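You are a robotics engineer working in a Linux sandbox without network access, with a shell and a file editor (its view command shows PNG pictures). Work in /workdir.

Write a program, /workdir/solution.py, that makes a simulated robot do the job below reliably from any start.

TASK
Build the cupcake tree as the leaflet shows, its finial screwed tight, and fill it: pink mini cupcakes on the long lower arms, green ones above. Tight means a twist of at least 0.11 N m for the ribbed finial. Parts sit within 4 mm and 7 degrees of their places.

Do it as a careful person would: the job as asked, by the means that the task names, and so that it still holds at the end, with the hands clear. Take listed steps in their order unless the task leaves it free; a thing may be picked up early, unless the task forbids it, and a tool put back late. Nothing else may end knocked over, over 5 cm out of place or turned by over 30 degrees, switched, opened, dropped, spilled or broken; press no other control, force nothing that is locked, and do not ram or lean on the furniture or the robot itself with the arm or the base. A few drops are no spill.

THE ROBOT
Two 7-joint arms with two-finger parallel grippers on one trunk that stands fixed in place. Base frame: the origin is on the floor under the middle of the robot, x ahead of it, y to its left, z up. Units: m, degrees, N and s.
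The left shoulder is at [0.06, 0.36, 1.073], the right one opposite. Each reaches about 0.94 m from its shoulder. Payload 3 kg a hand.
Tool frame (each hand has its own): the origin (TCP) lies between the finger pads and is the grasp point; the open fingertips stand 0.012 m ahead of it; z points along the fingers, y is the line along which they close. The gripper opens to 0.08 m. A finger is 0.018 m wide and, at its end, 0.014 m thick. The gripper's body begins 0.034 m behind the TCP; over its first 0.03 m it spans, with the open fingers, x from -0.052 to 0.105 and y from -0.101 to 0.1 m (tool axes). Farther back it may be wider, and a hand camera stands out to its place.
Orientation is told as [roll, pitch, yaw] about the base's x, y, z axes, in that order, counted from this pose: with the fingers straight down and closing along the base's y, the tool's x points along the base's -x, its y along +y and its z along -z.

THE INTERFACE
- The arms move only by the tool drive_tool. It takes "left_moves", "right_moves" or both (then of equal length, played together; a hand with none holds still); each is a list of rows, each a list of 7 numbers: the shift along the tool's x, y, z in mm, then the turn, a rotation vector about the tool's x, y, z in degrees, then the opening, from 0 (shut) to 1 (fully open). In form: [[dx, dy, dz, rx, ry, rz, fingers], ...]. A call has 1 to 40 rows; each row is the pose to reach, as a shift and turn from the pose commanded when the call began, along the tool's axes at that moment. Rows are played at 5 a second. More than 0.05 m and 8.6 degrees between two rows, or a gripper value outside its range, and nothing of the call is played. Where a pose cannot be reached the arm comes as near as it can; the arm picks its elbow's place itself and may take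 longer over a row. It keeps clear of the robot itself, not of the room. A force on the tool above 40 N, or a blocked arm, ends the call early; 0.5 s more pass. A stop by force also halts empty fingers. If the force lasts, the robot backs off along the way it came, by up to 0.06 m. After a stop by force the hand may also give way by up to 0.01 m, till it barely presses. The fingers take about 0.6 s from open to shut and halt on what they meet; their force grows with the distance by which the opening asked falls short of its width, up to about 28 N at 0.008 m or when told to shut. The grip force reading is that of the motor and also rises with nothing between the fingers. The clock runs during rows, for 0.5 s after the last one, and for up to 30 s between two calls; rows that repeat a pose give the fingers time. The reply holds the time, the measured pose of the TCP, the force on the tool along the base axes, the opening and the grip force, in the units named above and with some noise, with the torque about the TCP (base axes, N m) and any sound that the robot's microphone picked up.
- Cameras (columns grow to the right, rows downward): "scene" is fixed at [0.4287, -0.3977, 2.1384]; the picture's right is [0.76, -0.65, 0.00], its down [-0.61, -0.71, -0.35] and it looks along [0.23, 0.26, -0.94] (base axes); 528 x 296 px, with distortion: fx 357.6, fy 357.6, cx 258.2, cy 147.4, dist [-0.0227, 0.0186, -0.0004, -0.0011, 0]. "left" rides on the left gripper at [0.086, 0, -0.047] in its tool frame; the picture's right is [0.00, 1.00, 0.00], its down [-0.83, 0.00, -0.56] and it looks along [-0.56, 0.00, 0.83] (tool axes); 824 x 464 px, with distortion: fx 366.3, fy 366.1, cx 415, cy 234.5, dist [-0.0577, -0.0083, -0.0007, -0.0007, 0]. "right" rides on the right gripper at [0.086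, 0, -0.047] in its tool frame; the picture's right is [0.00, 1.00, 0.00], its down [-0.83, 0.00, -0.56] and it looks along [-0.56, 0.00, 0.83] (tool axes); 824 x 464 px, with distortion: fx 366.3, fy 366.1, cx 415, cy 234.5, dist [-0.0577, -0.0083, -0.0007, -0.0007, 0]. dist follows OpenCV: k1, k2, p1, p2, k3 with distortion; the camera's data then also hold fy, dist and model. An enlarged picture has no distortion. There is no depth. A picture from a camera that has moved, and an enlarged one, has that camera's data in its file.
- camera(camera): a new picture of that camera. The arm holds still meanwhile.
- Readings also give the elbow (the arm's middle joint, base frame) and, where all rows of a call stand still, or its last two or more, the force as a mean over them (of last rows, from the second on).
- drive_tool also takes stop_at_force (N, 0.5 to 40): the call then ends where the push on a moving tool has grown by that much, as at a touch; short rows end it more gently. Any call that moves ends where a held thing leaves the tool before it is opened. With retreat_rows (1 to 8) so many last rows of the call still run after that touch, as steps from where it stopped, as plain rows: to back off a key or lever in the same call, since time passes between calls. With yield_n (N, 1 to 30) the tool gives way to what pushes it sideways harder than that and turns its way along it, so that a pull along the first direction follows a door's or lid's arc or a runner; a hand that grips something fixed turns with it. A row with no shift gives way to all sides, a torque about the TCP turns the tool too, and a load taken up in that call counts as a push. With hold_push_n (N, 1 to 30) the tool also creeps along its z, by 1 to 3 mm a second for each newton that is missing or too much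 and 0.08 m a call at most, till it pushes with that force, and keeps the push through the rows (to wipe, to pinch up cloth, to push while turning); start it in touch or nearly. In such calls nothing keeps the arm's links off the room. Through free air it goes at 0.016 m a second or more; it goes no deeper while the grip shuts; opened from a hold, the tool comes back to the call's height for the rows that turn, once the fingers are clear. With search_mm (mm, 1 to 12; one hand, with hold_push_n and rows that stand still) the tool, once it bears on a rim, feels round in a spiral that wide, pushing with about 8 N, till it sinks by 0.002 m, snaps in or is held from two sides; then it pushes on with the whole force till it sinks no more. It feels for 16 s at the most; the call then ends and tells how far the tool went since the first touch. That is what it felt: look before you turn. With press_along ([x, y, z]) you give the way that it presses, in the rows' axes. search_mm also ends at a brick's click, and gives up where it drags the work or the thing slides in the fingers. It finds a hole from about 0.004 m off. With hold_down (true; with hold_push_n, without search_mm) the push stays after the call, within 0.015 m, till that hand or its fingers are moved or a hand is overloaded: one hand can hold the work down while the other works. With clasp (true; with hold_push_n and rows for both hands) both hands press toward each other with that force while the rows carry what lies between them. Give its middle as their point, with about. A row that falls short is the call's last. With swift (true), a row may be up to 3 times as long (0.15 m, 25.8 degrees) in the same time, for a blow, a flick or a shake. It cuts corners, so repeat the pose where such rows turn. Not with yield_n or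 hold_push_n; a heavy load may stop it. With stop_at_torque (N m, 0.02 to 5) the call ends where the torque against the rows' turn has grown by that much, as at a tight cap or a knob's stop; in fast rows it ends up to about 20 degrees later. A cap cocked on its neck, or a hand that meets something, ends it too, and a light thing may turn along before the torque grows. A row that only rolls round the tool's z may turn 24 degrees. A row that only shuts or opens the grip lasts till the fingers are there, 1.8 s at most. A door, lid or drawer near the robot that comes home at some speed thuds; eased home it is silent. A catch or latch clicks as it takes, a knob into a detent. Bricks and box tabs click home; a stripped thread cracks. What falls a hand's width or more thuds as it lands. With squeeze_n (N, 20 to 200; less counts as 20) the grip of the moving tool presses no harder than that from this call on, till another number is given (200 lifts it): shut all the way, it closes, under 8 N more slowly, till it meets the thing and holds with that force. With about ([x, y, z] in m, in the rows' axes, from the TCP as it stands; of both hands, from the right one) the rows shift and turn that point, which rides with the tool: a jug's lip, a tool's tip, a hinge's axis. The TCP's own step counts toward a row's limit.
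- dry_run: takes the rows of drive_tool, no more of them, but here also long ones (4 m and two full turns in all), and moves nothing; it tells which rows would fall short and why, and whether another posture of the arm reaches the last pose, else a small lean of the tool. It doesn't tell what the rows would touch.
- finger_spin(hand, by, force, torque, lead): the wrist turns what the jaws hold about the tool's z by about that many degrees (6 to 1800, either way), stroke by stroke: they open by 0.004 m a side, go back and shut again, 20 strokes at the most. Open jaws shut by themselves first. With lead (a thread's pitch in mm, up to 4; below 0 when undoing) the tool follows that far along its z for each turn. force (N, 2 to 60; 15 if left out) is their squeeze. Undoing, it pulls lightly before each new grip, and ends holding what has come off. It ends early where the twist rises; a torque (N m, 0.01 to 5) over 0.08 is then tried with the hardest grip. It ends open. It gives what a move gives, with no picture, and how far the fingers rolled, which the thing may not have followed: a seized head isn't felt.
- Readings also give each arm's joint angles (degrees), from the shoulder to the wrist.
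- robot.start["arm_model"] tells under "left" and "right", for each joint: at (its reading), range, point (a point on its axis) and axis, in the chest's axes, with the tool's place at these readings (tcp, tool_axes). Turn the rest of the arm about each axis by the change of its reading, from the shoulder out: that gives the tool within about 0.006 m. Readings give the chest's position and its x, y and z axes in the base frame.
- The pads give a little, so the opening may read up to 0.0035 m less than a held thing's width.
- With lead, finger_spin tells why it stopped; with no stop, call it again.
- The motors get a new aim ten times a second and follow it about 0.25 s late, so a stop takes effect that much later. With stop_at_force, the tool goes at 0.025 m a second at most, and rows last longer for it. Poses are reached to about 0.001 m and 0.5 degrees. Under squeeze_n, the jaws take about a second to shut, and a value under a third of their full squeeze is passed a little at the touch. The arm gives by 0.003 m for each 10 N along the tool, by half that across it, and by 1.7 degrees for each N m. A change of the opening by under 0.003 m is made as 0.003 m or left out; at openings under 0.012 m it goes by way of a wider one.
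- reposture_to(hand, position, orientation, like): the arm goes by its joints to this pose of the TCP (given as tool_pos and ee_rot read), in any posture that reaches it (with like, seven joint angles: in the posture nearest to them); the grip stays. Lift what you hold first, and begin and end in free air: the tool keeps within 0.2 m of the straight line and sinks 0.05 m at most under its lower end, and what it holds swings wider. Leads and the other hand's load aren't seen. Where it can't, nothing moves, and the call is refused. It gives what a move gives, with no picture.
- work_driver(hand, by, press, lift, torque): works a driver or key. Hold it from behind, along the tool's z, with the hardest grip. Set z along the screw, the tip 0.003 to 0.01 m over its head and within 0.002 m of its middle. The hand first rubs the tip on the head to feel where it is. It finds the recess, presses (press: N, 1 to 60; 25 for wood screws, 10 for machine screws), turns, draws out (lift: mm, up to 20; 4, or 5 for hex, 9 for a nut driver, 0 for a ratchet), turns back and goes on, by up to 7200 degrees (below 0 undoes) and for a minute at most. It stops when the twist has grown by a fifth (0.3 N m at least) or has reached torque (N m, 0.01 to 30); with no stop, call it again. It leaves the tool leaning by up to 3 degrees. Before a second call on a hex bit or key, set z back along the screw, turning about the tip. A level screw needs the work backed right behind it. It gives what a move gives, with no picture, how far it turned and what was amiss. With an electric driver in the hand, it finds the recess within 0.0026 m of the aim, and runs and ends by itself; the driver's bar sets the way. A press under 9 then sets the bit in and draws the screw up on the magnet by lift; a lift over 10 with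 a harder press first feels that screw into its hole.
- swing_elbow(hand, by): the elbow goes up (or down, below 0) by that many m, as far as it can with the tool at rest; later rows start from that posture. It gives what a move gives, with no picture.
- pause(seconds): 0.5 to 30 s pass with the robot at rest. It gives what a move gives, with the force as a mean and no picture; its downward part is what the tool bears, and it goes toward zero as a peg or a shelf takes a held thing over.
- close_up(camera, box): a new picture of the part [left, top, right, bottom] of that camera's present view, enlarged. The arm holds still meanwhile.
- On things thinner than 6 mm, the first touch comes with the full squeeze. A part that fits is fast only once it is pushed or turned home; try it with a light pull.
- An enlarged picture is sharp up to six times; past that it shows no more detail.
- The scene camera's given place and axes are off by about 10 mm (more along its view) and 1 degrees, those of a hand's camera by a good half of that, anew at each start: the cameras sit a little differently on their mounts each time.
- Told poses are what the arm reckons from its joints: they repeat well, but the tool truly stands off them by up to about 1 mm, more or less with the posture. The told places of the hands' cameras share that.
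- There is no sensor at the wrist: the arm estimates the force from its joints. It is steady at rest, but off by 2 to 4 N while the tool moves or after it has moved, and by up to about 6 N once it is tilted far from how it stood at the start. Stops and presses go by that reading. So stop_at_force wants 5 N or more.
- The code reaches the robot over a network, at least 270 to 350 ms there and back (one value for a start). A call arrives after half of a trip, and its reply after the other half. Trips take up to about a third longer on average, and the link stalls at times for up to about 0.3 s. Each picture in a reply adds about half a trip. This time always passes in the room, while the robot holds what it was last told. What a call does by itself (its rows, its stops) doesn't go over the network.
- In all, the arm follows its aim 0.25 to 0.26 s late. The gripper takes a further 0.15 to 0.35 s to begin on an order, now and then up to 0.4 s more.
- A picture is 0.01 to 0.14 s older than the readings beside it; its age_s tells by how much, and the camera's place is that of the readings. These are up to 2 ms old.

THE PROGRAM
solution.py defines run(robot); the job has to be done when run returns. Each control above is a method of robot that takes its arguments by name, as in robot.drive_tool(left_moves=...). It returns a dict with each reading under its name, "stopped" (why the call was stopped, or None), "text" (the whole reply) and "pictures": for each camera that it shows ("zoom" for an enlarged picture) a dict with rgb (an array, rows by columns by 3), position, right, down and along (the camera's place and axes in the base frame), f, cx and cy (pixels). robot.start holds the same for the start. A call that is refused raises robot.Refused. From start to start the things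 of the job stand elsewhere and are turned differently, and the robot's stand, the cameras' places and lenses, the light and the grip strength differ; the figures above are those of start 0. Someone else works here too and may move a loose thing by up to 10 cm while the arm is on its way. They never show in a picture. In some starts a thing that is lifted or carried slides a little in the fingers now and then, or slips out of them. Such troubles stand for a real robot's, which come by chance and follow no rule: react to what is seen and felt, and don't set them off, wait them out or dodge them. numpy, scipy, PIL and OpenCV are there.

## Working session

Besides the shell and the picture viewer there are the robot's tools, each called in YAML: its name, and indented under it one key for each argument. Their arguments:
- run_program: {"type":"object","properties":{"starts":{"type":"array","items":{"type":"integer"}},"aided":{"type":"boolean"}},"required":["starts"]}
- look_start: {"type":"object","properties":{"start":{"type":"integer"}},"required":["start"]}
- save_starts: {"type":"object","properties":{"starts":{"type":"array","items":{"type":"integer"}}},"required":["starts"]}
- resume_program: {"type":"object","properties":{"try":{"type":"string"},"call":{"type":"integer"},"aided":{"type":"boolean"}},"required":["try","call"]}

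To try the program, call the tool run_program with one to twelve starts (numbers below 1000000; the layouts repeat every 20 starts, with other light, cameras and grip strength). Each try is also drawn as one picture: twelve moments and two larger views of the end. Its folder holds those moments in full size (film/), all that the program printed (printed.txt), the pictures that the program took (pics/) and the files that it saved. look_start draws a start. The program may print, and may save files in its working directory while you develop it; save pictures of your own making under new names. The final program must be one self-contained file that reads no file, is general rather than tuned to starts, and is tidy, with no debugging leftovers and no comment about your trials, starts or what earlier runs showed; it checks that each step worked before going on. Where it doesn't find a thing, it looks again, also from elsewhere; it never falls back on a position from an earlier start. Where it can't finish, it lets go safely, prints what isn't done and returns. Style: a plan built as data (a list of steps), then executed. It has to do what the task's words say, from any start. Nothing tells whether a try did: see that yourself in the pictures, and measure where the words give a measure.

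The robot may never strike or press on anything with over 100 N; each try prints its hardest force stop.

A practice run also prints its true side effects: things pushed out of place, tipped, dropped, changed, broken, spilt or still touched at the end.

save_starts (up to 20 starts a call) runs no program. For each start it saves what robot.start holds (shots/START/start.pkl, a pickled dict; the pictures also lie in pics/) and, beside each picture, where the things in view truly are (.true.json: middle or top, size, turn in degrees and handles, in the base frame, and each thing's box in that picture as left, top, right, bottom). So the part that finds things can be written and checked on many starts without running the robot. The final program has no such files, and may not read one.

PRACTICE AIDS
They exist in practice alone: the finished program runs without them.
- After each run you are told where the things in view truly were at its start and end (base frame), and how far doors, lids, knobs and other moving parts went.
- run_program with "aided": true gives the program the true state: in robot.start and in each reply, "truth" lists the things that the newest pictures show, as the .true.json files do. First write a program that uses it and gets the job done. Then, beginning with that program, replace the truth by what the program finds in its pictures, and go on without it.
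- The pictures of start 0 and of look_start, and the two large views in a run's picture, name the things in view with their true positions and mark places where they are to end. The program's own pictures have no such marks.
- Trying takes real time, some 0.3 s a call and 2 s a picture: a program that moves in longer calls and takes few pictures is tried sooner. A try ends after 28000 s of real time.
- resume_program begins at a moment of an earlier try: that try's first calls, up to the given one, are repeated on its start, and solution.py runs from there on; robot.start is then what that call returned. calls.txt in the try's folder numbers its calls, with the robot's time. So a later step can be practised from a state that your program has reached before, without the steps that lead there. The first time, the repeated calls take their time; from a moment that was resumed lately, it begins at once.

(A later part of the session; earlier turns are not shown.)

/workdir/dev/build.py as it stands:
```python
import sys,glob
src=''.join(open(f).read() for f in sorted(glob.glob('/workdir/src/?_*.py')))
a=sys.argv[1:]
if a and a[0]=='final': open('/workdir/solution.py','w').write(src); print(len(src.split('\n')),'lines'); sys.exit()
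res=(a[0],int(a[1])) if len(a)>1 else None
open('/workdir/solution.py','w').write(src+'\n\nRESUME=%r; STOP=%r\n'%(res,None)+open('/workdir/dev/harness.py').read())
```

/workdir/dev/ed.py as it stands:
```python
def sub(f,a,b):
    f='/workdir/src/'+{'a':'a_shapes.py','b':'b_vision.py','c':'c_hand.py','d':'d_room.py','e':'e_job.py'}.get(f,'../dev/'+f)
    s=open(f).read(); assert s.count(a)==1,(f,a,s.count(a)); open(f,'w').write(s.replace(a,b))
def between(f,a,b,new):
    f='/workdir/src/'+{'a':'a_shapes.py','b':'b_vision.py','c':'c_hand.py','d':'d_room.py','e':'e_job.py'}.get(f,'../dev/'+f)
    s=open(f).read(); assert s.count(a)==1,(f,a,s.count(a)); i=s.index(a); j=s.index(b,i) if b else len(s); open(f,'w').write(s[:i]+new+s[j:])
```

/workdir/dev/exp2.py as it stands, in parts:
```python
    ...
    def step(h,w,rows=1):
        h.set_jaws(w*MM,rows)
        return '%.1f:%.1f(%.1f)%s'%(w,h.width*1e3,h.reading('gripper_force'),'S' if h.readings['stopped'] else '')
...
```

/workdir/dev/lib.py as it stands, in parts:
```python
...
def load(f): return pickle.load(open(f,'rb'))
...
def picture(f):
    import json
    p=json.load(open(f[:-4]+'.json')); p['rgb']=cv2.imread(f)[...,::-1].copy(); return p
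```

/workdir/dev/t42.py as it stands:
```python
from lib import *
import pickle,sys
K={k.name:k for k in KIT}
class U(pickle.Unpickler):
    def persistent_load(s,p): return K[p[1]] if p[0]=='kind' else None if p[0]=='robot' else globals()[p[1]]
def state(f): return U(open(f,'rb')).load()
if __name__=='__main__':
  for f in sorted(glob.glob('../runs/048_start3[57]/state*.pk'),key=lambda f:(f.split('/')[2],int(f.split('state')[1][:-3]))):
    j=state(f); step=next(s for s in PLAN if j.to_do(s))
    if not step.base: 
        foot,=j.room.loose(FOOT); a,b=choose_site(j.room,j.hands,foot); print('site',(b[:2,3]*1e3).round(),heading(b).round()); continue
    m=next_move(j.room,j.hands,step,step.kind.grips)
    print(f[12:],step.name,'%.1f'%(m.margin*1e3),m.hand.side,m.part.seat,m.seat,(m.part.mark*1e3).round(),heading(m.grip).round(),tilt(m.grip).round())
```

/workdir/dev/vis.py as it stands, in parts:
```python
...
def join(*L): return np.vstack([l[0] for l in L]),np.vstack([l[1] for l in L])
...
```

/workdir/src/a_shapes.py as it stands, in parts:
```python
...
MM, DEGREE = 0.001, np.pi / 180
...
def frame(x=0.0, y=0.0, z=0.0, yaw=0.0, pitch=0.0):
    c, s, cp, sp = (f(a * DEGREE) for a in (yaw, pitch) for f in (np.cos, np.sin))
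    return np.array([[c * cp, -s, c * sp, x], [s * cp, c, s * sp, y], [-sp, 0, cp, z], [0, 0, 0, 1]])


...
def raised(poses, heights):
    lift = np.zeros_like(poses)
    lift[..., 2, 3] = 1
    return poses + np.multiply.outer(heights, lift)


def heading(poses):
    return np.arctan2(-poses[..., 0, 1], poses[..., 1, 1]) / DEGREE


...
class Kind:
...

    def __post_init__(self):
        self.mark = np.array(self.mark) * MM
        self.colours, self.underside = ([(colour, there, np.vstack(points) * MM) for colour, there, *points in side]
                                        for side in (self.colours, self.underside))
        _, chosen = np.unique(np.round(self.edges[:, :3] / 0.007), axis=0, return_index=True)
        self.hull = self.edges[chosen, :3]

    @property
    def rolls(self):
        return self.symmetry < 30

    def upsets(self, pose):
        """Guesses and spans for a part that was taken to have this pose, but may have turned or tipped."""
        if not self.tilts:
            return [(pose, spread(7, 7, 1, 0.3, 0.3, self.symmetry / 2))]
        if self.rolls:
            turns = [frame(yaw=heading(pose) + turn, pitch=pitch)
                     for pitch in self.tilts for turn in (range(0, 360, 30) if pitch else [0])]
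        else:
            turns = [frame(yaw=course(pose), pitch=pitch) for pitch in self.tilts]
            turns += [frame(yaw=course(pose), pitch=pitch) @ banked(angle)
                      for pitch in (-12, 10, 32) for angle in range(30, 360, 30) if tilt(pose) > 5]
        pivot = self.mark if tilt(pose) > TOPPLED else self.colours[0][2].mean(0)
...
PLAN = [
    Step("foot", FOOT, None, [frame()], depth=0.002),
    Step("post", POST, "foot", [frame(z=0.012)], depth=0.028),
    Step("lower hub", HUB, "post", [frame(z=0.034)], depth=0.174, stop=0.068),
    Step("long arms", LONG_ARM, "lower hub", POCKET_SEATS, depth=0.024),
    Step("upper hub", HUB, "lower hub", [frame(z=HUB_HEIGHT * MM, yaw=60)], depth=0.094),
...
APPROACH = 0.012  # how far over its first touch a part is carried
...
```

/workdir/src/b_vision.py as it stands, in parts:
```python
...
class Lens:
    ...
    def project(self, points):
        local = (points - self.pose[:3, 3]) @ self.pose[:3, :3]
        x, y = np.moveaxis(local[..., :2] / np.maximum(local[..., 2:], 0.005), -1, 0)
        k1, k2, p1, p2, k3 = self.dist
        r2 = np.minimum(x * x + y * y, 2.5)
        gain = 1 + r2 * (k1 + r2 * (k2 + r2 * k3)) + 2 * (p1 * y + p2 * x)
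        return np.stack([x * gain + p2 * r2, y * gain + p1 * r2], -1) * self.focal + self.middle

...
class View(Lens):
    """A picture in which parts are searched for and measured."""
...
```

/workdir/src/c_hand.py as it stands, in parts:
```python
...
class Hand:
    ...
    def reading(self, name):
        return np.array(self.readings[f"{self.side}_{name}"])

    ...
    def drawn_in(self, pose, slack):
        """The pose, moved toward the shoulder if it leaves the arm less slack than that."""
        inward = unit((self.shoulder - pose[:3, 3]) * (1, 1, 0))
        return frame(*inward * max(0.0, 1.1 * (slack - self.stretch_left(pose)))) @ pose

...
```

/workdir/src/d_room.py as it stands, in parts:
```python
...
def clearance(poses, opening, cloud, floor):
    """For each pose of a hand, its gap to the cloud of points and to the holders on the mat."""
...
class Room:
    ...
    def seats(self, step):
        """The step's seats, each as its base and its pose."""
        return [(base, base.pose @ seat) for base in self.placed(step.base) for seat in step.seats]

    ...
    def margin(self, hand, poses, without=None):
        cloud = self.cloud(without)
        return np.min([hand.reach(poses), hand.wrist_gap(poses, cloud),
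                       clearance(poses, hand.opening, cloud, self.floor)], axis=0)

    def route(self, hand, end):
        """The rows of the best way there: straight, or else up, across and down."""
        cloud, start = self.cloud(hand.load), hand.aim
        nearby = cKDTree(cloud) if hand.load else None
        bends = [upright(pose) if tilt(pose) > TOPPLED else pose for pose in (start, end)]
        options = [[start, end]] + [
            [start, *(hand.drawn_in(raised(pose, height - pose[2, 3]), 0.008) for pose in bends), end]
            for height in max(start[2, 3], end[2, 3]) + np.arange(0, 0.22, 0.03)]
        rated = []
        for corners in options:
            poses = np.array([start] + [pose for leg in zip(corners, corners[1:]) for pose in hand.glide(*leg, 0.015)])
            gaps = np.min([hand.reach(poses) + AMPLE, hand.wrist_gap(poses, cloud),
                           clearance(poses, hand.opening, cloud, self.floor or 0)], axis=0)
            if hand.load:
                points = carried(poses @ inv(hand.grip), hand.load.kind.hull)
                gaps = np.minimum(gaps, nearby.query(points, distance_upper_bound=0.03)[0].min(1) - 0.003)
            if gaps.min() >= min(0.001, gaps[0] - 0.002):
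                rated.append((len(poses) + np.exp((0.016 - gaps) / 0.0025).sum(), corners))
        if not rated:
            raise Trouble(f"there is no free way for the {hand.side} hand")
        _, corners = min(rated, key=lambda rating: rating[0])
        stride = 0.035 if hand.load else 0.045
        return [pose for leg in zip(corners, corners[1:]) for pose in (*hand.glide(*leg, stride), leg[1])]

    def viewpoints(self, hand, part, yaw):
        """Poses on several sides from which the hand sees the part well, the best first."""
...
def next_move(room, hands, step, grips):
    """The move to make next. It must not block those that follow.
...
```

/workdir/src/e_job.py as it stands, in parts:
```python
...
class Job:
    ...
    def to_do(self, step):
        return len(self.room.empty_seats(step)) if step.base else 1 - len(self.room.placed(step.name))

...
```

```bash
cd /workdir/dev; cat > /tmp/e.py <<'E'
from ed import *
sub('c','''    @property
    def pose(self):
        pose = frame(*self.reading("tool_pos")''','''    @property
    def span(self):
        """How far apart the jaws are on the way."""
        return self.load.kind.width if self.load else self.opening

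    @property
    def pose(self):
        pose = frame(*self.reading("tool_pos")''')
sub('d','clearance(poses, hand.opening, cloud, self.floor)]','clearance(poses, hand.span, cloud, self.floor)]')
sub('d','clearance(poses, hand.opening, cloud, self.floor or 0)]','clearance(poses, hand.span, cloud, self.floor or 0)]')
E
PYTHONPATH=. python3 /tmp/e.py; cat > t51.py <<'E'
import lib,sys,glob
if len(sys.argv)>1: exec(compile(''.join(open(f).read() for f in sorted(glob.glob(sys.argv[1]+'/?_*.py'))),'old','exec'),lib.__dict__)
from t42 import *
for f in sorted(glob.glob('../runs/048_start3[578]/state*.pk'),key=lambda f:(f.split('/')[2],int(f.split('state')[1][:-3]))):
    j=state(f); step=next(s for s in PLAN if j.to_do(s)); kind=step.kind
    if not step.base: continue
    m=next_move(j.room,j.hands,step,kind.grips); h,p=m.hand,m.part; p.pose=p.pose@m.turn; base,seat=j.room.seats(step)[m.seat]
    h.opening=kind.opening; vp=j.room.viewpoints(h,base,heading(seat@m.grip)); r0=j.room.route(h,vp[0]); h.aim=vp[0]
    over=raised(p.pose@m.grip,kind.hover); r1=j.room.route(h,over); h.aim=over; h.load=p; h.grip=m.grip; p.seat=None; h.opening=kind.width if kind.soft else 0
    poses=seat@raised(m.grip,np.array([step.stop,step.depth+APPROACH])); mg=j.room.margin(h,poses,p).min(); r2=j.room.route(h,poses[-1])
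    h.load=None; p.pose=seat; h.opening=kind.opening; h.aim=h.drawn_in(raised(poses[0],kind.hover),-0.005); r3=j.room.route(h,h.home)
    print(f[12:],step.name,'%.1f'%(m.margin*1e3),h.side,'carry %.1f'%(mg*1e3),[(len(r),round(max(q[2,3] for q in r),2).item()) for r in (r0,r1,r2,r3)])
E
python3 t51.py > /tmp/new.txt & python3 t51.py ../old/src_048 > /tmp/old.txt; wait; wc -l /tmp/new.txt /tmp/old.txt; diff /tmp/old.txt /tmp/new.txt | grep '^[<>]' | sort -k2,2 -s | cut -c1-150
```

```text
   51 /tmp/new.txt
   51 /tmp/old.txt
  102 total
< start35/state154.pk upper hub 13.9 right carry 1.6 [(13, 1.06), (9, 0.97), (14, 1.09), (13, 1.07)]
> start35/state154.pk upper hub 13.9 right carry 18.1 [(13, 1.06), (9, 0.97), (14, 1.09), (13, 1.07)]
< start35/state172.pk short arms 7.6 right carry 9.2 [(8, 1.02), (12, 1.02), (14, 1.04), (14, 1.07)]
> start35/state172.pk short arms 9.5 right carry 11.1 [(8, 1.02), (12, 1.02), (14, 1.04), (14, 1.07)]
< start35/state192.pk short arms 5.0 left carry 10.5 [(15, 1.07), (19, 1.01), (27, 1.04), (14, 1.07)]
> start35/state192.pk short arms 5.0 left carry 12.5 [(15, 1.07), (19, 1.01), (27, 1.04), (14, 1.07)]
< start35/state214.pk short arms 7.7 right carry 9.2 [(13, 1.07), (21, 1.02), (22, 1.04), (12, 1.07)]
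> start35/state214.pk short arms 9.5 right carry 11.1 [(13, 1.07), (21, 1.02), (22, 1.04), (12, 1.07)]
< start35/state234.pk finial 13.9 right carry 18.5 [(4, 1.04), (15, 1.02), (18, 1.04), (13, 1.07)]
> start35/state234.pk finial 13.9 right carry 24.9 [(4, 1.04), (15, 1.02), (18, 1.04), (13, 1.07)]
< start35/state275.pk pink cupcakes 9.1 right carry 11.4 [(21, 1.03), (8, 0.94), (16, 0.96), (11, 1.07)]
> start35/state275.pk pink cupcakes 9.1 right carry 13.4 [(19, 1.0), (8, 0.94), (16, 0.96), (11, 1.07)]
< start35/state293.pk pink cupcakes 8.7 left carry 11.4 [(14, 1.06), (20, 1.03), (21, 1.03), (14, 1.07)]
> start35/state293.pk pink cupcakes 8.7 left carry 13.4 [(14, 1.06), (20, 1.03), (21, 1.03), (14, 1.07)]
< start35/state335.pk green cupcakes 6.6 right carry 10.3 [(6, 1.06), (26, 1.06), (19, 1.04), (27, 1.07)]
> start35/state335.pk green cupcakes 6.6 right carry 12.1 [(6, 1.06), (26, 1.06), (19, 1.04), (27, 1.07)]
< start35/state357.pk green cupcakes 9.5 right carry 11.4 [(17, 1.05), (19, 1.04), (23, 1.04), (13, 1.07)]
> start35/state357.pk green cupcakes 9.5 right carry 13.4 [(17, 1.05), (19, 1.04), (23, 1.04), (13, 1.07)]
< start35/state378.pk green cupcakes 9.5 right carry 11.4 [(4, 1.04), (8, 1.01), (18, 1.04), (12, 1.07)]
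> start35/state378.pk green cupcakes 9.5 right carry 13.4 [(4, 1.04), (8, 1.01), (18, 1.04), (12, 1.07)]
< start35/state75.pk lower hub 6.8 right carry 2.4 [(4, 0.98), (8, 0.94), (17, 1.09), (13, 1.07)]
> start35/state75.pk lower hub 6.8 right carry 7.0 [(4, 0.98), (8, 0.94), (17, 1.09), (13, 1.07)]
< start37/state152.pk upper hub 13.9 right carry 2.4 [(13, 1.06), (9, 0.97), (14, 1.09), (13, 1.07)]
> start37/state152.pk upper hub 13.9 right carry 20.2 [(13, 1.06), (9, 0.97), (14, 1.09), (13, 1.07)]
< start37/state170.pk short arms 7.6 right carry 9.2 [(8, 1.02), (12, 1.02), (14, 1.04), (14, 1.07)]
> start37/state170.pk short arms 9.4 right carry 11.1 [(8, 1.02), (12, 1.02), (14, 1.04), (14, 1.07)]
< start37/state187.pk short arms 6.1 left carry 10.5 [(15, 1.07), (19, 1.01), (27, 1.04), (14, 1.07)]
> start37/state187.pk short arms 6.1 left carry 12.5 [(15, 1.07), (19, 1.01), (27, 1.04), (14, 1.07)]
< start37/state207.pk short arms 7.7 right carry 9.2 [(13, 1.07), (22, 1.02), (23, 1.04), (12, 1.07)]
> start37/state207.pk short arms 9.6 right carry 11.1 [(13, 1.07), (22, 1.02), (23, 1.04), (12, 1.07)]
< start37/state227.pk finial 13.9 right carry 18.7 [(4, 1.04), (15, 1.02), (18, 1.04), (13, 1.07)]
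> start37/state227.pk finial 13.9 right carry 25.4 [(4, 1.04), (15, 1.02), (18, 1.04), (13, 1.07)]
< start37/state251.pk pink cupcakes 7.1 right carry 9.8 [(8, 1.03), (8, 0.96), (18, 0.99), (19, 1.07)]
> start37/state251.pk pink cupcakes 7.1 right carry 11.8 [(8, 1.03), (8, 0.96), (18, 0.99), (19, 1.07)]
< start37/state270.pk pink cupcakes 9.1 right carry 11.4 [(22, 1.03), (11, 0.96), (14, 0.96), (11, 1.07)]
> start37/state270.pk pink cupcakes 9.1 right carry 13.4 [(22, 1.03), (11, 0.96), (14, 0.96), (11, 1.07)]
< start37/state291.pk pink cupcakes 8.7 left carry 11.4 [(14, 1.06), (20, 1.03), (21, 1.03), (14, 1.07)]
> start37/state291.pk pink cupcakes 8.7 left carry 13.4 [(14, 1.06), (18, 1.0), (21, 1.03), (14, 1.07)]
< start37/state331.pk green cupcakes 6.6 right carry 9.8 [(6, 1.06), (26, 1.06), (21, 1.04), (27, 1.07)]
> start37/state331.pk green cupcakes 6.6 right carry 11.5 [(6, 1.06), (26, 1.06), (21, 1.04), (27, 1.07)]
< start37/state352.pk green cupcakes 9.5 right carry 11.4 [(18, 1.05), (15, 1.04), (19, 1.04), (13, 1.07)]
> start37/state352.pk green cupcakes 9.5 right carry 13.4 [(18, 1.05), (15, 1.04), (19, 1.04), (13, 1.07)]
< start37/state372.pk green cupcakes 9.5 right carry 11.4 [(4, 1.04), (9, 1.01), (20, 1.04), (11, 1.07)]
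> start37/state372.pk green cupcakes 9.5 right carry 13.4 [(4, 1.04), (9, 1.01), (20, 1.04), (11, 1.07)]
< start37/state75.pk lower hub 6.8 right carry 2.2 [(7, 0.99), (7, 0.94), (16, 1.09), (13, 1.07)]
> start37/state75.pk lower hub 6.8 right carry 7.0 [(7, 0.99), (7, 0.94), (16, 1.09), (13, 1.07)]
< start38/state151.pk upper hub 13.9 right carry 1.4 [(13, 1.06), (9, 0.97), (14, 1.09), (13, 1.07)]
> start38/state151.pk upper hub 13.9 right carry 19.2 [(13, 1.06), (9, 0.97), (14, 1.09), (13, 1.07)]
< start38/state171.pk short arms 7.5 right carry 9.2 [(8, 1.02), (11, 1.02), (14, 1.04), (14, 1.07)]
> start38/state171.pk short arms 8.2 right carry 11.1 [(8, 1.02), (11, 1.02), (14, 1.04), (14, 1.07)]
< start38/state190.pk short arms 7.7 right carry 9.2 [(9, 1.05), (15, 1.01), (23, 1.04), (12, 1.07)]
> start38/state190.pk short arms 9.6 right carry 11.1 [(9, 1.05), (15, 1.01), (23, 1.04), (12, 1.07)]
< start38/state208.pk short arms 9.4 left carry 10.5 [(15, 1.07), (19, 1.01), (27, 1.04), (14, 1.07)]
> start38/state208.pk short arms 10.2 left carry 12.5 [(15, 1.07), (19, 1.01), (27, 1.04), (14, 1.07)]
< start38/state227.pk finial 13.9 right carry 19.2 [(13, 1.07), (15, 1.02), (18, 1.04), (13, 1.07)]
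> start38/state227.pk finial 13.9 right carry 25.4 [(13, 1.07), (15, 1.02), (18, 1.04), (13, 1.07)]
< start38/state250.pk pink cupcakes 7.1 right carry 9.8 [(5, 1.02), (15, 0.98), (17, 0.99), (19, 1.07)]
> start38/state250.pk pink cupcakes 7.1 right carry 10.8 [(5, 1.02), (15, 0.98), (17, 0.99), (19, 1.07)]
< start38/state271.pk pink cupcakes 9.0 right carry 11.4 [(21, 1.03), (13, 0.96), (16, 0.96), (11, 1.07)]
> start38/state271.pk pink cupcakes 9.0 right carry 13.4 [(19, 1.0), (13, 0.96), (16, 0.96), (11, 1.07)]
< start38/state292.pk pink cupcakes 8.7 left carry 11.4 [(14, 1.06), (20, 1.03), (21, 1.03), (14, 1.07)]
> start38/state292.pk pink cupcakes 8.7 left carry 13.4 [(14, 1.06), (20, 1.03), (21, 1.03), (14, 1.07)]
< start38/state314.pk pink cupcakes 9.1 right carry 11.4 [(12, 1.06), (10, 0.94), (20, 0.99), (11, 1.07)]
> start38/state314.pk pink cupcakes 9.1 right carry 12.1 [(12, 1.06), (10, 0.94), (20, 0.99), (11, 1.07)]
< start38/state333.pk green cupcakes 9.5 right carry 11.4 [(6, 1.04), (10, 1.01), (20, 1.04), (12, 1.07)]
> start38/state333.pk green cupcakes 9.5 right carry 13.4 [(6, 1.04), (10, 1.01), (20, 1.04), (12, 1.07)]
< start38/state351.pk green cupcakes 9.5 right carry 11.4 [(4, 1.04), (16, 1.04), (20, 1.07), (13, 1.07)]
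> start38/state351.pk green cupcakes 9.5 right carry 13.4 [(4, 1.04), (16, 1.04), (20, 1.07), (13, 1.07)]
< start38/state369.pk green cupcakes 3.7 right carry 9.7 [(8, 1.05), (30, 1.03), (21, 1.04), (27, 1.07)]
> start38/state369.pk green cupcakes 3.7 right carry 11.5 [(8, 1.05), (30, 1.03), (21, 1.04), (27, 1.07)]
< start38/state70.pk lower hub 6.8 right carry 2.4 [(6, 0.99), (7, 0.94), (16, 1.09), (13, 1.07)]
> start38/state70.pk lower hub 6.8 right carry 7.0 [(6, 0.99), (7, 0.94), (16, 1.09), (13, 1.07)]
```

```bash
cd /workdir; python3 dev/build.py; echo "STOP=6; SEED=2; DROPS={'arm'}; SLIPS=.35; AREA=((.72,.08),(.84,.3)); BANK=(75,95)" >> solution.py; cat dev/mixed.py >> solution.py
```

```text
(no output)
```

run_program:
  starts: [3,8]
  aided: true

```text
start 3: the program ran to its end; ended at 529 s after 230 calls; force stops 0; side effects: none; picture: runs/057_start3/film.png
truly, at the start (base frame, m): cupcake tree foot middle [0.795, -0.05, 0.77], turned -60.0 degrees; six-sided post middle [0.855, -0.21, 0.858], turned -90.0 degrees; arm hub middle [0.655, -0.19, 0.79], turned -90.0 degrees; long cup arm middle [0.71, 0.322, 0.778], turned 0.0 degrees; pink mini cupcake middle [0.655, -0.272, 0.774], turned -90.0 degrees; long cup arm middle [0.71, 0.214, 0.778], turned 0.0 degrees; pink mini cupcake middle [0.655, -0.347, 0.774], turned -90.0 degrees; long cup arm middle [0.71, 0.106, 0.778], turned 0.0 degrees; pink mini cupcake middle [0.655, -0.422, 0.774], turned -90.0 degrees; arm hub middle [0.743, -0.19, 0.79], turned -90.0 degrees; short cup arm middle [0.69, 0.268, 0.778], turned 0.0 degrees; green mini cupcake middle [0.73, -0.272, 0.774], turned -90.0 degrees; short cup arm middle [0.69, 0.16, 0.778], turned 0.0 degrees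; green mini cupcake middle [0.73, -0.347, 0.774], turned -90.0 degrees; short cup arm middle [0.69, 0.052, 0.778], turned 0.0 degrees; green mini cupcake middle [0.73, -0.422, 0.774], turned -90.0 degrees
truly, at the end (base frame, m): cupcake tree foot middle [0.751, -0.061, 0.77], turned -36.0 degrees; six-sided post middle [0.752, -0.061, 0.867], turned -96.0 degrees; arm hub middle [0.752, -0.061, 0.836], turned -36.0 degrees; long cup arm middle [0.71, 0.322, 0.778], turned 0.0 degrees; pink mini cupcake middle [0.655, -0.272, 0.774], turned -90.0 degrees; long cup arm middle [0.761, 0.118, 0.758], turned -8.0 degrees; pink mini cupcake middle [0.655, -0.347, 0.774], turned -90.0 degrees; long cup arm middle [0.813, -0.106, 0.873], turned -36.0 degrees; pink mini cupcake middle [0.655, -0.422, 0.774], turned -90.0 degrees; arm hub middle [0.743, -0.19, 0.79], turned -90.0 degrees; short cup arm middle [0.69, 0.268, 0.778], turned 0.0 degrees; green mini cupcake middle [0.73, -0.272, 0.774], turned -90.0 degrees; short cup arm middle [0.689, 0.161, 0.778], turned 1.0 degrees; green mini cupcake middle [0.73, -0.347, 0.774], turned -90.0 degrees; short cup arm middle [0.69, 0.052, 0.778], turned 0.0 degrees; green mini cupcake middle [0.73, -0.422, 0.774], turned -90.0 degrees
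Note tumbled #137 [770. 134. 880.] 78 [('long ', [0.761, 0.118, 0.758], -8.0, 24)]
Setback: injected
Setback: the left hand met something over the long arm
Setback: the left hand met something over the long arm
Setback: the left hand met something over the long arm
Setback: the left hand met something over the long arm
Not done: long arms, upper hub, short arms
calls 230 time 529.3 cpu 141 wall 748

start 8: the program ran to its end; ended at 433 s after 187 calls; force stops 0; side effects: none; picture: runs/057_start8/film.png
truly, at the start (base frame, m): cupcake tree foot middle [0.795, -0.05, 0.77], turned -60.0 degrees; six-sided post middle [0.855, -0.21, 0.858], turned -90.0 degrees; arm hub middle [0.655, -0.19, 0.79], turned -90.0 degrees; long cup arm middle [0.71, 0.322, 0.778], turned 0.0 degrees; pink mini cupcake middle [0.655, -0.272, 0.774], turned -90.0 degrees; long cup arm middle [0.71, 0.214, 0.778], turned 0.0 degrees; pink mini cupcake middle [0.655, -0.347, 0.774], turned -90.0 degrees; long cup arm middle [0.71, 0.106, 0.778], turned 0.0 degrees; pink mini cupcake middle [0.655, -0.422, 0.774], turned -90.0 degrees; arm hub middle [0.743, -0.19, 0.79], turned -90.0 degrees; short cup arm middle [0.69, 0.268, 0.778], turned 0.0 degrees; green mini cupcake middle [0.73, -0.272, 0.774], turned -90.0 degrees; short cup arm middle [0.69, 0.16, 0.778], turned 0.0 degrees; green mini cupcake middle [0.73, -0.347, 0.774], turned -90.0 degrees; short cup arm middle [0.69, 0.052, 0.778], turned 0.0 degrees; green mini cupcake middle [0.73, -0.422, 0.774], turned -90.0 degrees
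truly, at the end (base frame, m): cupcake tree foot middle [0.751, -0.05, 0.77], turned -36.0 degrees; six-sided post middle [0.752, -0.05, 0.867], turned -96.0 degrees; arm hub middle [0.752, -0.05, 0.836], turned -36.0 degrees; long cup arm middle [0.71, 0.322, 0.778], turned 0.0 degrees; pink mini cupcake middle [0.655, -0.272, 0.774], turned -90.0 degrees; long cup arm middle [0.644, 0.295, 0.779], turned 147.0 degrees; pink mini cupcake middle [0.655, -0.347, 0.774], turned -90.0 degrees; long cup arm middle [0.813, -0.095, 0.873], turned -36.0 degrees; pink mini cupcake middle [0.655, -0.422, 0.774], turned -90.0 degrees; arm hub middle [0.743, -0.19, 0.79], turned -90.0 degrees; short cup arm middle [0.69, 0.268, 0.778], turned 0.0 degrees; green mini cupcake middle [0.73, -0.272, 0.774], turned -90.0 degrees; short cup arm middle [0.69, 0.16, 0.778], turned 0.0 degrees; green mini cupcake middle [0.73, -0.347, 0.774], turned -90.0 degrees; short cup arm middle [0.69, 0.052, 0.778], turned 0.0 degrees; green mini cupcake middle [0.73, -0.422, 0.774], turned -90.0 degrees
Note tumbled #134 [782. 184. 880.] 76 [('long ', [0.644, 0.295, 0.779], 147.0, 43)]
Setback: injected
Setback: no hand has room to place a long arm
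Setback: no hand has room to place a long arm
Setback: no hand has room to place a long arm
Setback: no hand has room to place a long arm
Not done: long arms, upper hub, short arms
calls 187 time 432.4 cpu 125 wall 643
```

```bash
cd /workdir; for s in 3 8; do sed -n '/Note tumbled/,$p' runs/057_start$s/log.txt | grep -v "truth new\|BAD" | cut -c1-190 | head -22; echo; done; ls runs/057_start3/*long*.jpg runs/057_start8/*long*.jpg | tr '\n' ' ' | sed 's#runs/057_start##g'
```

```text
Note tumbled #137 [770. 134. 880.] 78 [('long ', [0.761, 0.118, 0.758], -8.0, 24)]
Setback: injected
  survey floor 0.7504 16 [('hub', 742, -190, 751, 30), ('pin', 655, -273, 751, 18), ('pin', 655, -422, 751, 42), ('pin', 656, -349, 751, -101), ('gre', 730, -348, 750, 144), ('gre', 732, -27
  find_fallen [(array([799., 106., 769.]), np.float64(17.0))]
  #165 long arm e0.85 c1.00 moved [ 1.   0.8  1.1 12.  -1.  -0.2] err [1.68 1.61 0.64] yaw -6.1 (true tilt 24) 
== long arms call 164 t 352
  #167 hub e0.76 c0.96 moved [ 0.2 -0.7 -0.2 -0.   0.3  0.1] err [ 0.22  0.52 -0.2 ] yaw -0.5 (true tilt 1) 
  pick left long arm [710.21 126.74 773.64] yaw 169 lean 5
  #169 long arm e0.98 c1.00 moved [-1.  -4.2 -0.5 12.9 -0.3  1.1] err [0.53 0.66 0.45] yaw -5.1 (true tilt 24) 
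  #172 drive_tool F [-0.3, -0.4, 0.1] w 0.0175 stopped in row 3 (left hand): the force on the tool changed by as much as was asked; the commanded pose now li
  #172 feel 8 N True off [-0.09 -0.21 21.97] F [-0.3 -0.4  0.1] J7 -149 model -170
  #173 drive_tool F [-0.3, 0.4, 0.1] w 0.0175 stopped in row 1 (left hand): the force on the tool changed by as much as was asked; the commanded pose now li
  #173 feel 8 N True off [ 0.31 -0.21 21.87] F [-0.3  0.4  0.1] J7 -149 model -170
Setback: the left hand met something over the long arm
  survey floor 0.7504 17 [('hub', 742, -190, 751, 30), ('pin', 655, -273, 751, 18), ('pin', 655, -422, 751, 42), ('pin', 656, -349, 751, -101), ('gre', 730, -348, 750, 144), ('gre', 732, -27
  #182 long arm e0.86 c1.00 moved [ 1.1 -3.3 -0.3 12.7  0.3 -1.2] err [1.76 1.48 0.67] yaw -6.3 (true tilt 24) 
== long arms call 181 t 399
  #184 hub e0.77 c0.96 moved [ 0.1 -0.  -0.3  0.   0.1 -0. ] err [ 0.22  0.49 -0.53] yaw -0.5 (true tilt 1) 
  pick left long arm [710.32 126.71 773.73] yaw 169 lean 5
  #186 long arm e0.87 c1.00 moved [-0.7 -3.8 -0.6 12.9 -0.5  3.1] err [ 0.66 -0.19 -0.03] yaw -3.2 (true tilt 24) 
  #190 drive_tool F [-0.1, 0.6, 0.8] w 0.0185 stopped in row 2 (left hand): the force on the tool changed by as much as was asked; the commanded pose now li
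  #190 feel 8 N True off [ 0.76  0.82 22.51] F [-0.1  0.6  0.8] J7 -148 model -168

Note tumbled #134 [782. 184. 880.] 76 [('long ', [0.644, 0.295, 0.779], 147.0, 43)]
Setback: injected
  survey floor 0.7506 16 [('hub', 743, -190, 751, 150), ('pin', 655, -273, 751, -42), ('pin', 656, -350, 751, -125), ('pin', 656, -422, 750, 97), ('gre', 730, -423, 751, 66), ('gre', 732, -2
  find_fallen [(array([599., 316., 751.]), np.float64(50.0))]
  #164 long arm e1.00 c0.97 moved [-23.2   1.1   8.3 -13.8 -11.7  -9.3] err [-1.24 -2.56 -0.71] yaw 9.3 (true tilt 43) 
  #165 long arm e1.00 c1.00 moved [ -0.    4.5  -0.7 -16.4   0.4   4.9] err [-0.04  0.15  0.  ] yaw 13.4 (true tilt 43) 
== long arms call 163 t 352
Setback: no hand has room to place a long arm
  survey floor 0.7506 17 [('hub', 743, -190, 751, 150), ('pin', 655, -273, 751, -42), ('pin', 656, -350, 751, -125), ('pin', 656, -422, 750, 97), ('gre', 730, -423, 751, 66), ('gre', 732, -2
  #172 long arm e0.94 c0.64 moved [  0.    3.6  -0.9 -13.4   0.5   0.9] err [0.42 0.67 0.05] yaw 13.8 (true tilt 43) 
== long arms call 171 t 381
Setback: no hand has room to place a long arm
  survey floor 0.7506 17 [('hub', 743, -190, 751, 150), ('pin', 655, -273, 751, -42), ('pin', 656, -350, 751, -125), ('pin', 656, -422, 750, 97), ('gre', 730, -423, 751, 66), ('gre', 732, -2
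  #179 long arm e0.95 c0.52 moved [  0.1   3.8  -0.3 -13.1  -0.2  -2.3] err [-0.29 -0.67 -0.32] yaw 11.9 (true tilt 43) 
== long arms call 178 t 402
Setback: no hand has room to place a long arm
  survey floor 0.7506 17 [('hub', 743, -190, 751, 150), ('pin', 655, -273, 751, -42), ('pin', 656, -350, 751, -125), ('pin', 656, -422, 750, 97), ('gre', 730, -423, 751, 66), ('gre', 732, -2
  #186 long arm e0.95 c0.64 moved [ -0.2   4.1  -0.4 -14.3  -0.   -0.1] err [-0.27 -0.86 -0.17] yaw 11.8 (true tilt 43) 
== long arms call 185 t 422
Setback: no hand has room to place a long arm
Not done: long arms, upper hub, short arms

3/007_long.jpg 3/009_long.jpg 3/011_long.jpg 3/013_long.jpg 3/015_long.jpg 3/017_long.jpg 3/019_long.jpg 3/099_long.jpg 3/107_long.jpg 3/109_long.jpg 3/116_long.jpg 3/122_long.jpg 3/130_long.jpg 3/155_long.jpg 3/157_long.jpg 3/160_long.jpg 3/162_long.jpg 3/165_long.jpg 3/169_long.jpg 3/182_long.jpg 3/186_long.jpg 3/200_long.jpg 3/204_long.jpg 3/219_long.jpg 3/223_long.jpg 8/007_long.jpg 8/009_long.jpg 8/011_long.jpg 8/013_long.jpg 8/015_long.jpg 8/017_long.jpg 8/019_long.jpg 8/099_long.jpg 8/107_long.jpg 8/109_long.jpg 8/116_long.jpg 8/121_long.jpg 8/127_long.jpg 8/152_long.jpg 8/154_long.jpg 8/157_long.jpg 8/159_long.jpg 8/162_long.jpg 8/164_long.jpg 8/165_long.jpg 8/172_long.jpg 8/179_long.jpg 8/186_long.jpg 
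```

```bash
cd /workdir; python3 - <<'E'
import cv2,numpy as np,glob
def L(f): return cv2.resize(cv2.imread(f),(824,464))
p3=sorted(glob.glob('runs/057_start3/pics/*_left.png')); p8=sorted(glob.glob('runs/057_start8/pics/*_left.png'))
print(p3[-8:],p8[-6:])
cv2.imwrite('/tmp/m.png',np.vstack([np.hstack([L('runs/057_start3/169_long.jpg'),L(p3[-2])]),np.hstack([L('runs/057_start8/165_long.jpg'),L(p8[-1])])]))
E
```

```text
['runs/057_start3/pics/177_left.png', 'runs/057_start3/pics/200_left.png', 'runs/057_start3/pics/208_left.png', 'runs/057_start3/pics/219_left.png', 'runs/057_start3/pics/228_left.png', 'runs/057_start3/pics/239_left.png', 'runs/057_start3/pics/249_left.png', 'runs/057_start3/pics/260_left.png'] ['runs/057_start8/pics/166_left.png', 'runs/057_start8/pics/170_left.png', 'runs/057_start8/pics/174_left.png', 'runs/057_start8/pics/197_left.png', 'runs/057_start8/pics/205_left.png', 'runs/057_start8/pics/213_left.png']
```

View /tmp/m.png

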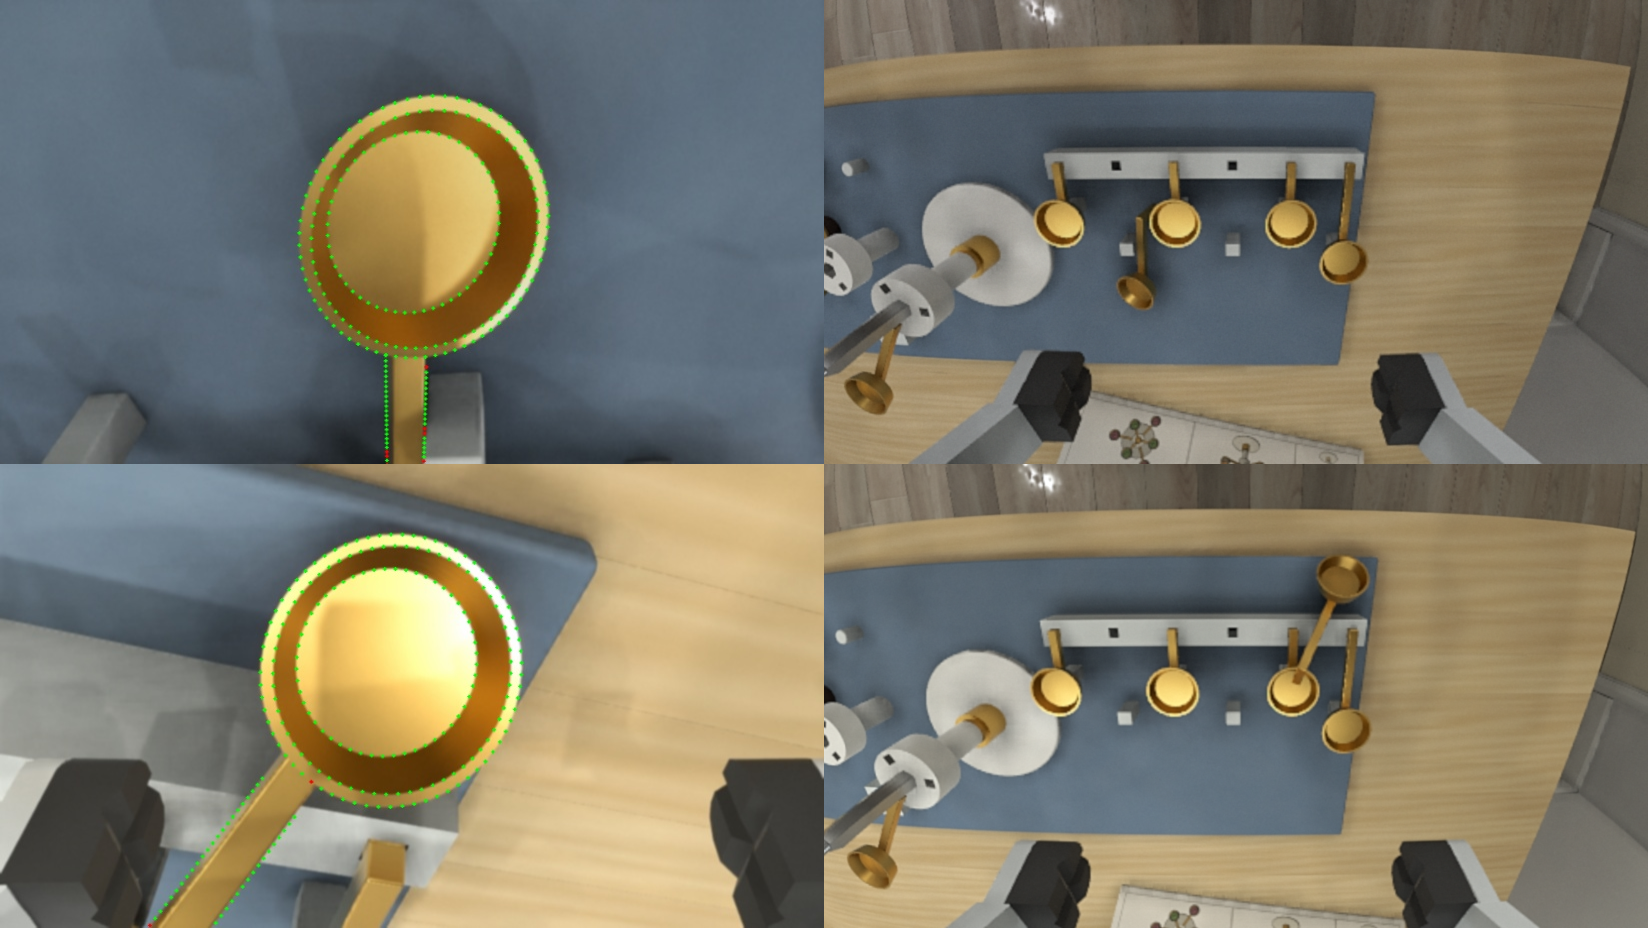

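```bash
cd /workdir/dev; cat > t52.py <<'E'
from t42 import *
j=state('../runs/055_start40/state323.pk')
ims=[]
for run,n,st in (('055_start40',None,'state323'),):
    for f in sorted(glob.glob('../runs/055_start40/pics/*_left.png'))[-2:]+['../runs/055_start40/pics/393_zoom.png']:
        p=picture(f); v=View(p,j.hands[0].fix,j.hands[0].white)
        X,Y=np.meshgrid(np.arange(.63,.76,.0004),np.arange(.02,.35,.0004),indexing='ij')
        px=v.project(np.dstack([X,Y,0*X+.78])).astype(np.float32); im=cv2.remap(p['rgb'],px,None,cv2.INTER_CUBIC)
        for x in np.arange(-20,100,10): r=int((.655+x*MM-.63)/.0004); im[r,::4]=(255,0,0) if x%50==0 else (0,255,0)
        for y in (.052,.106,.16,.214,.268,.322): im[::4,int((y-.02)/.0004)]=(255,0,0)
        ims.append(im)
cv2.imwrite('/tmp/m.png',cv2.resize(np.vstack(ims[1:]),None,fx=1.6,fy=1.6)[...,::-1])
E
python3 t52.py
```

```text
(no output)
```

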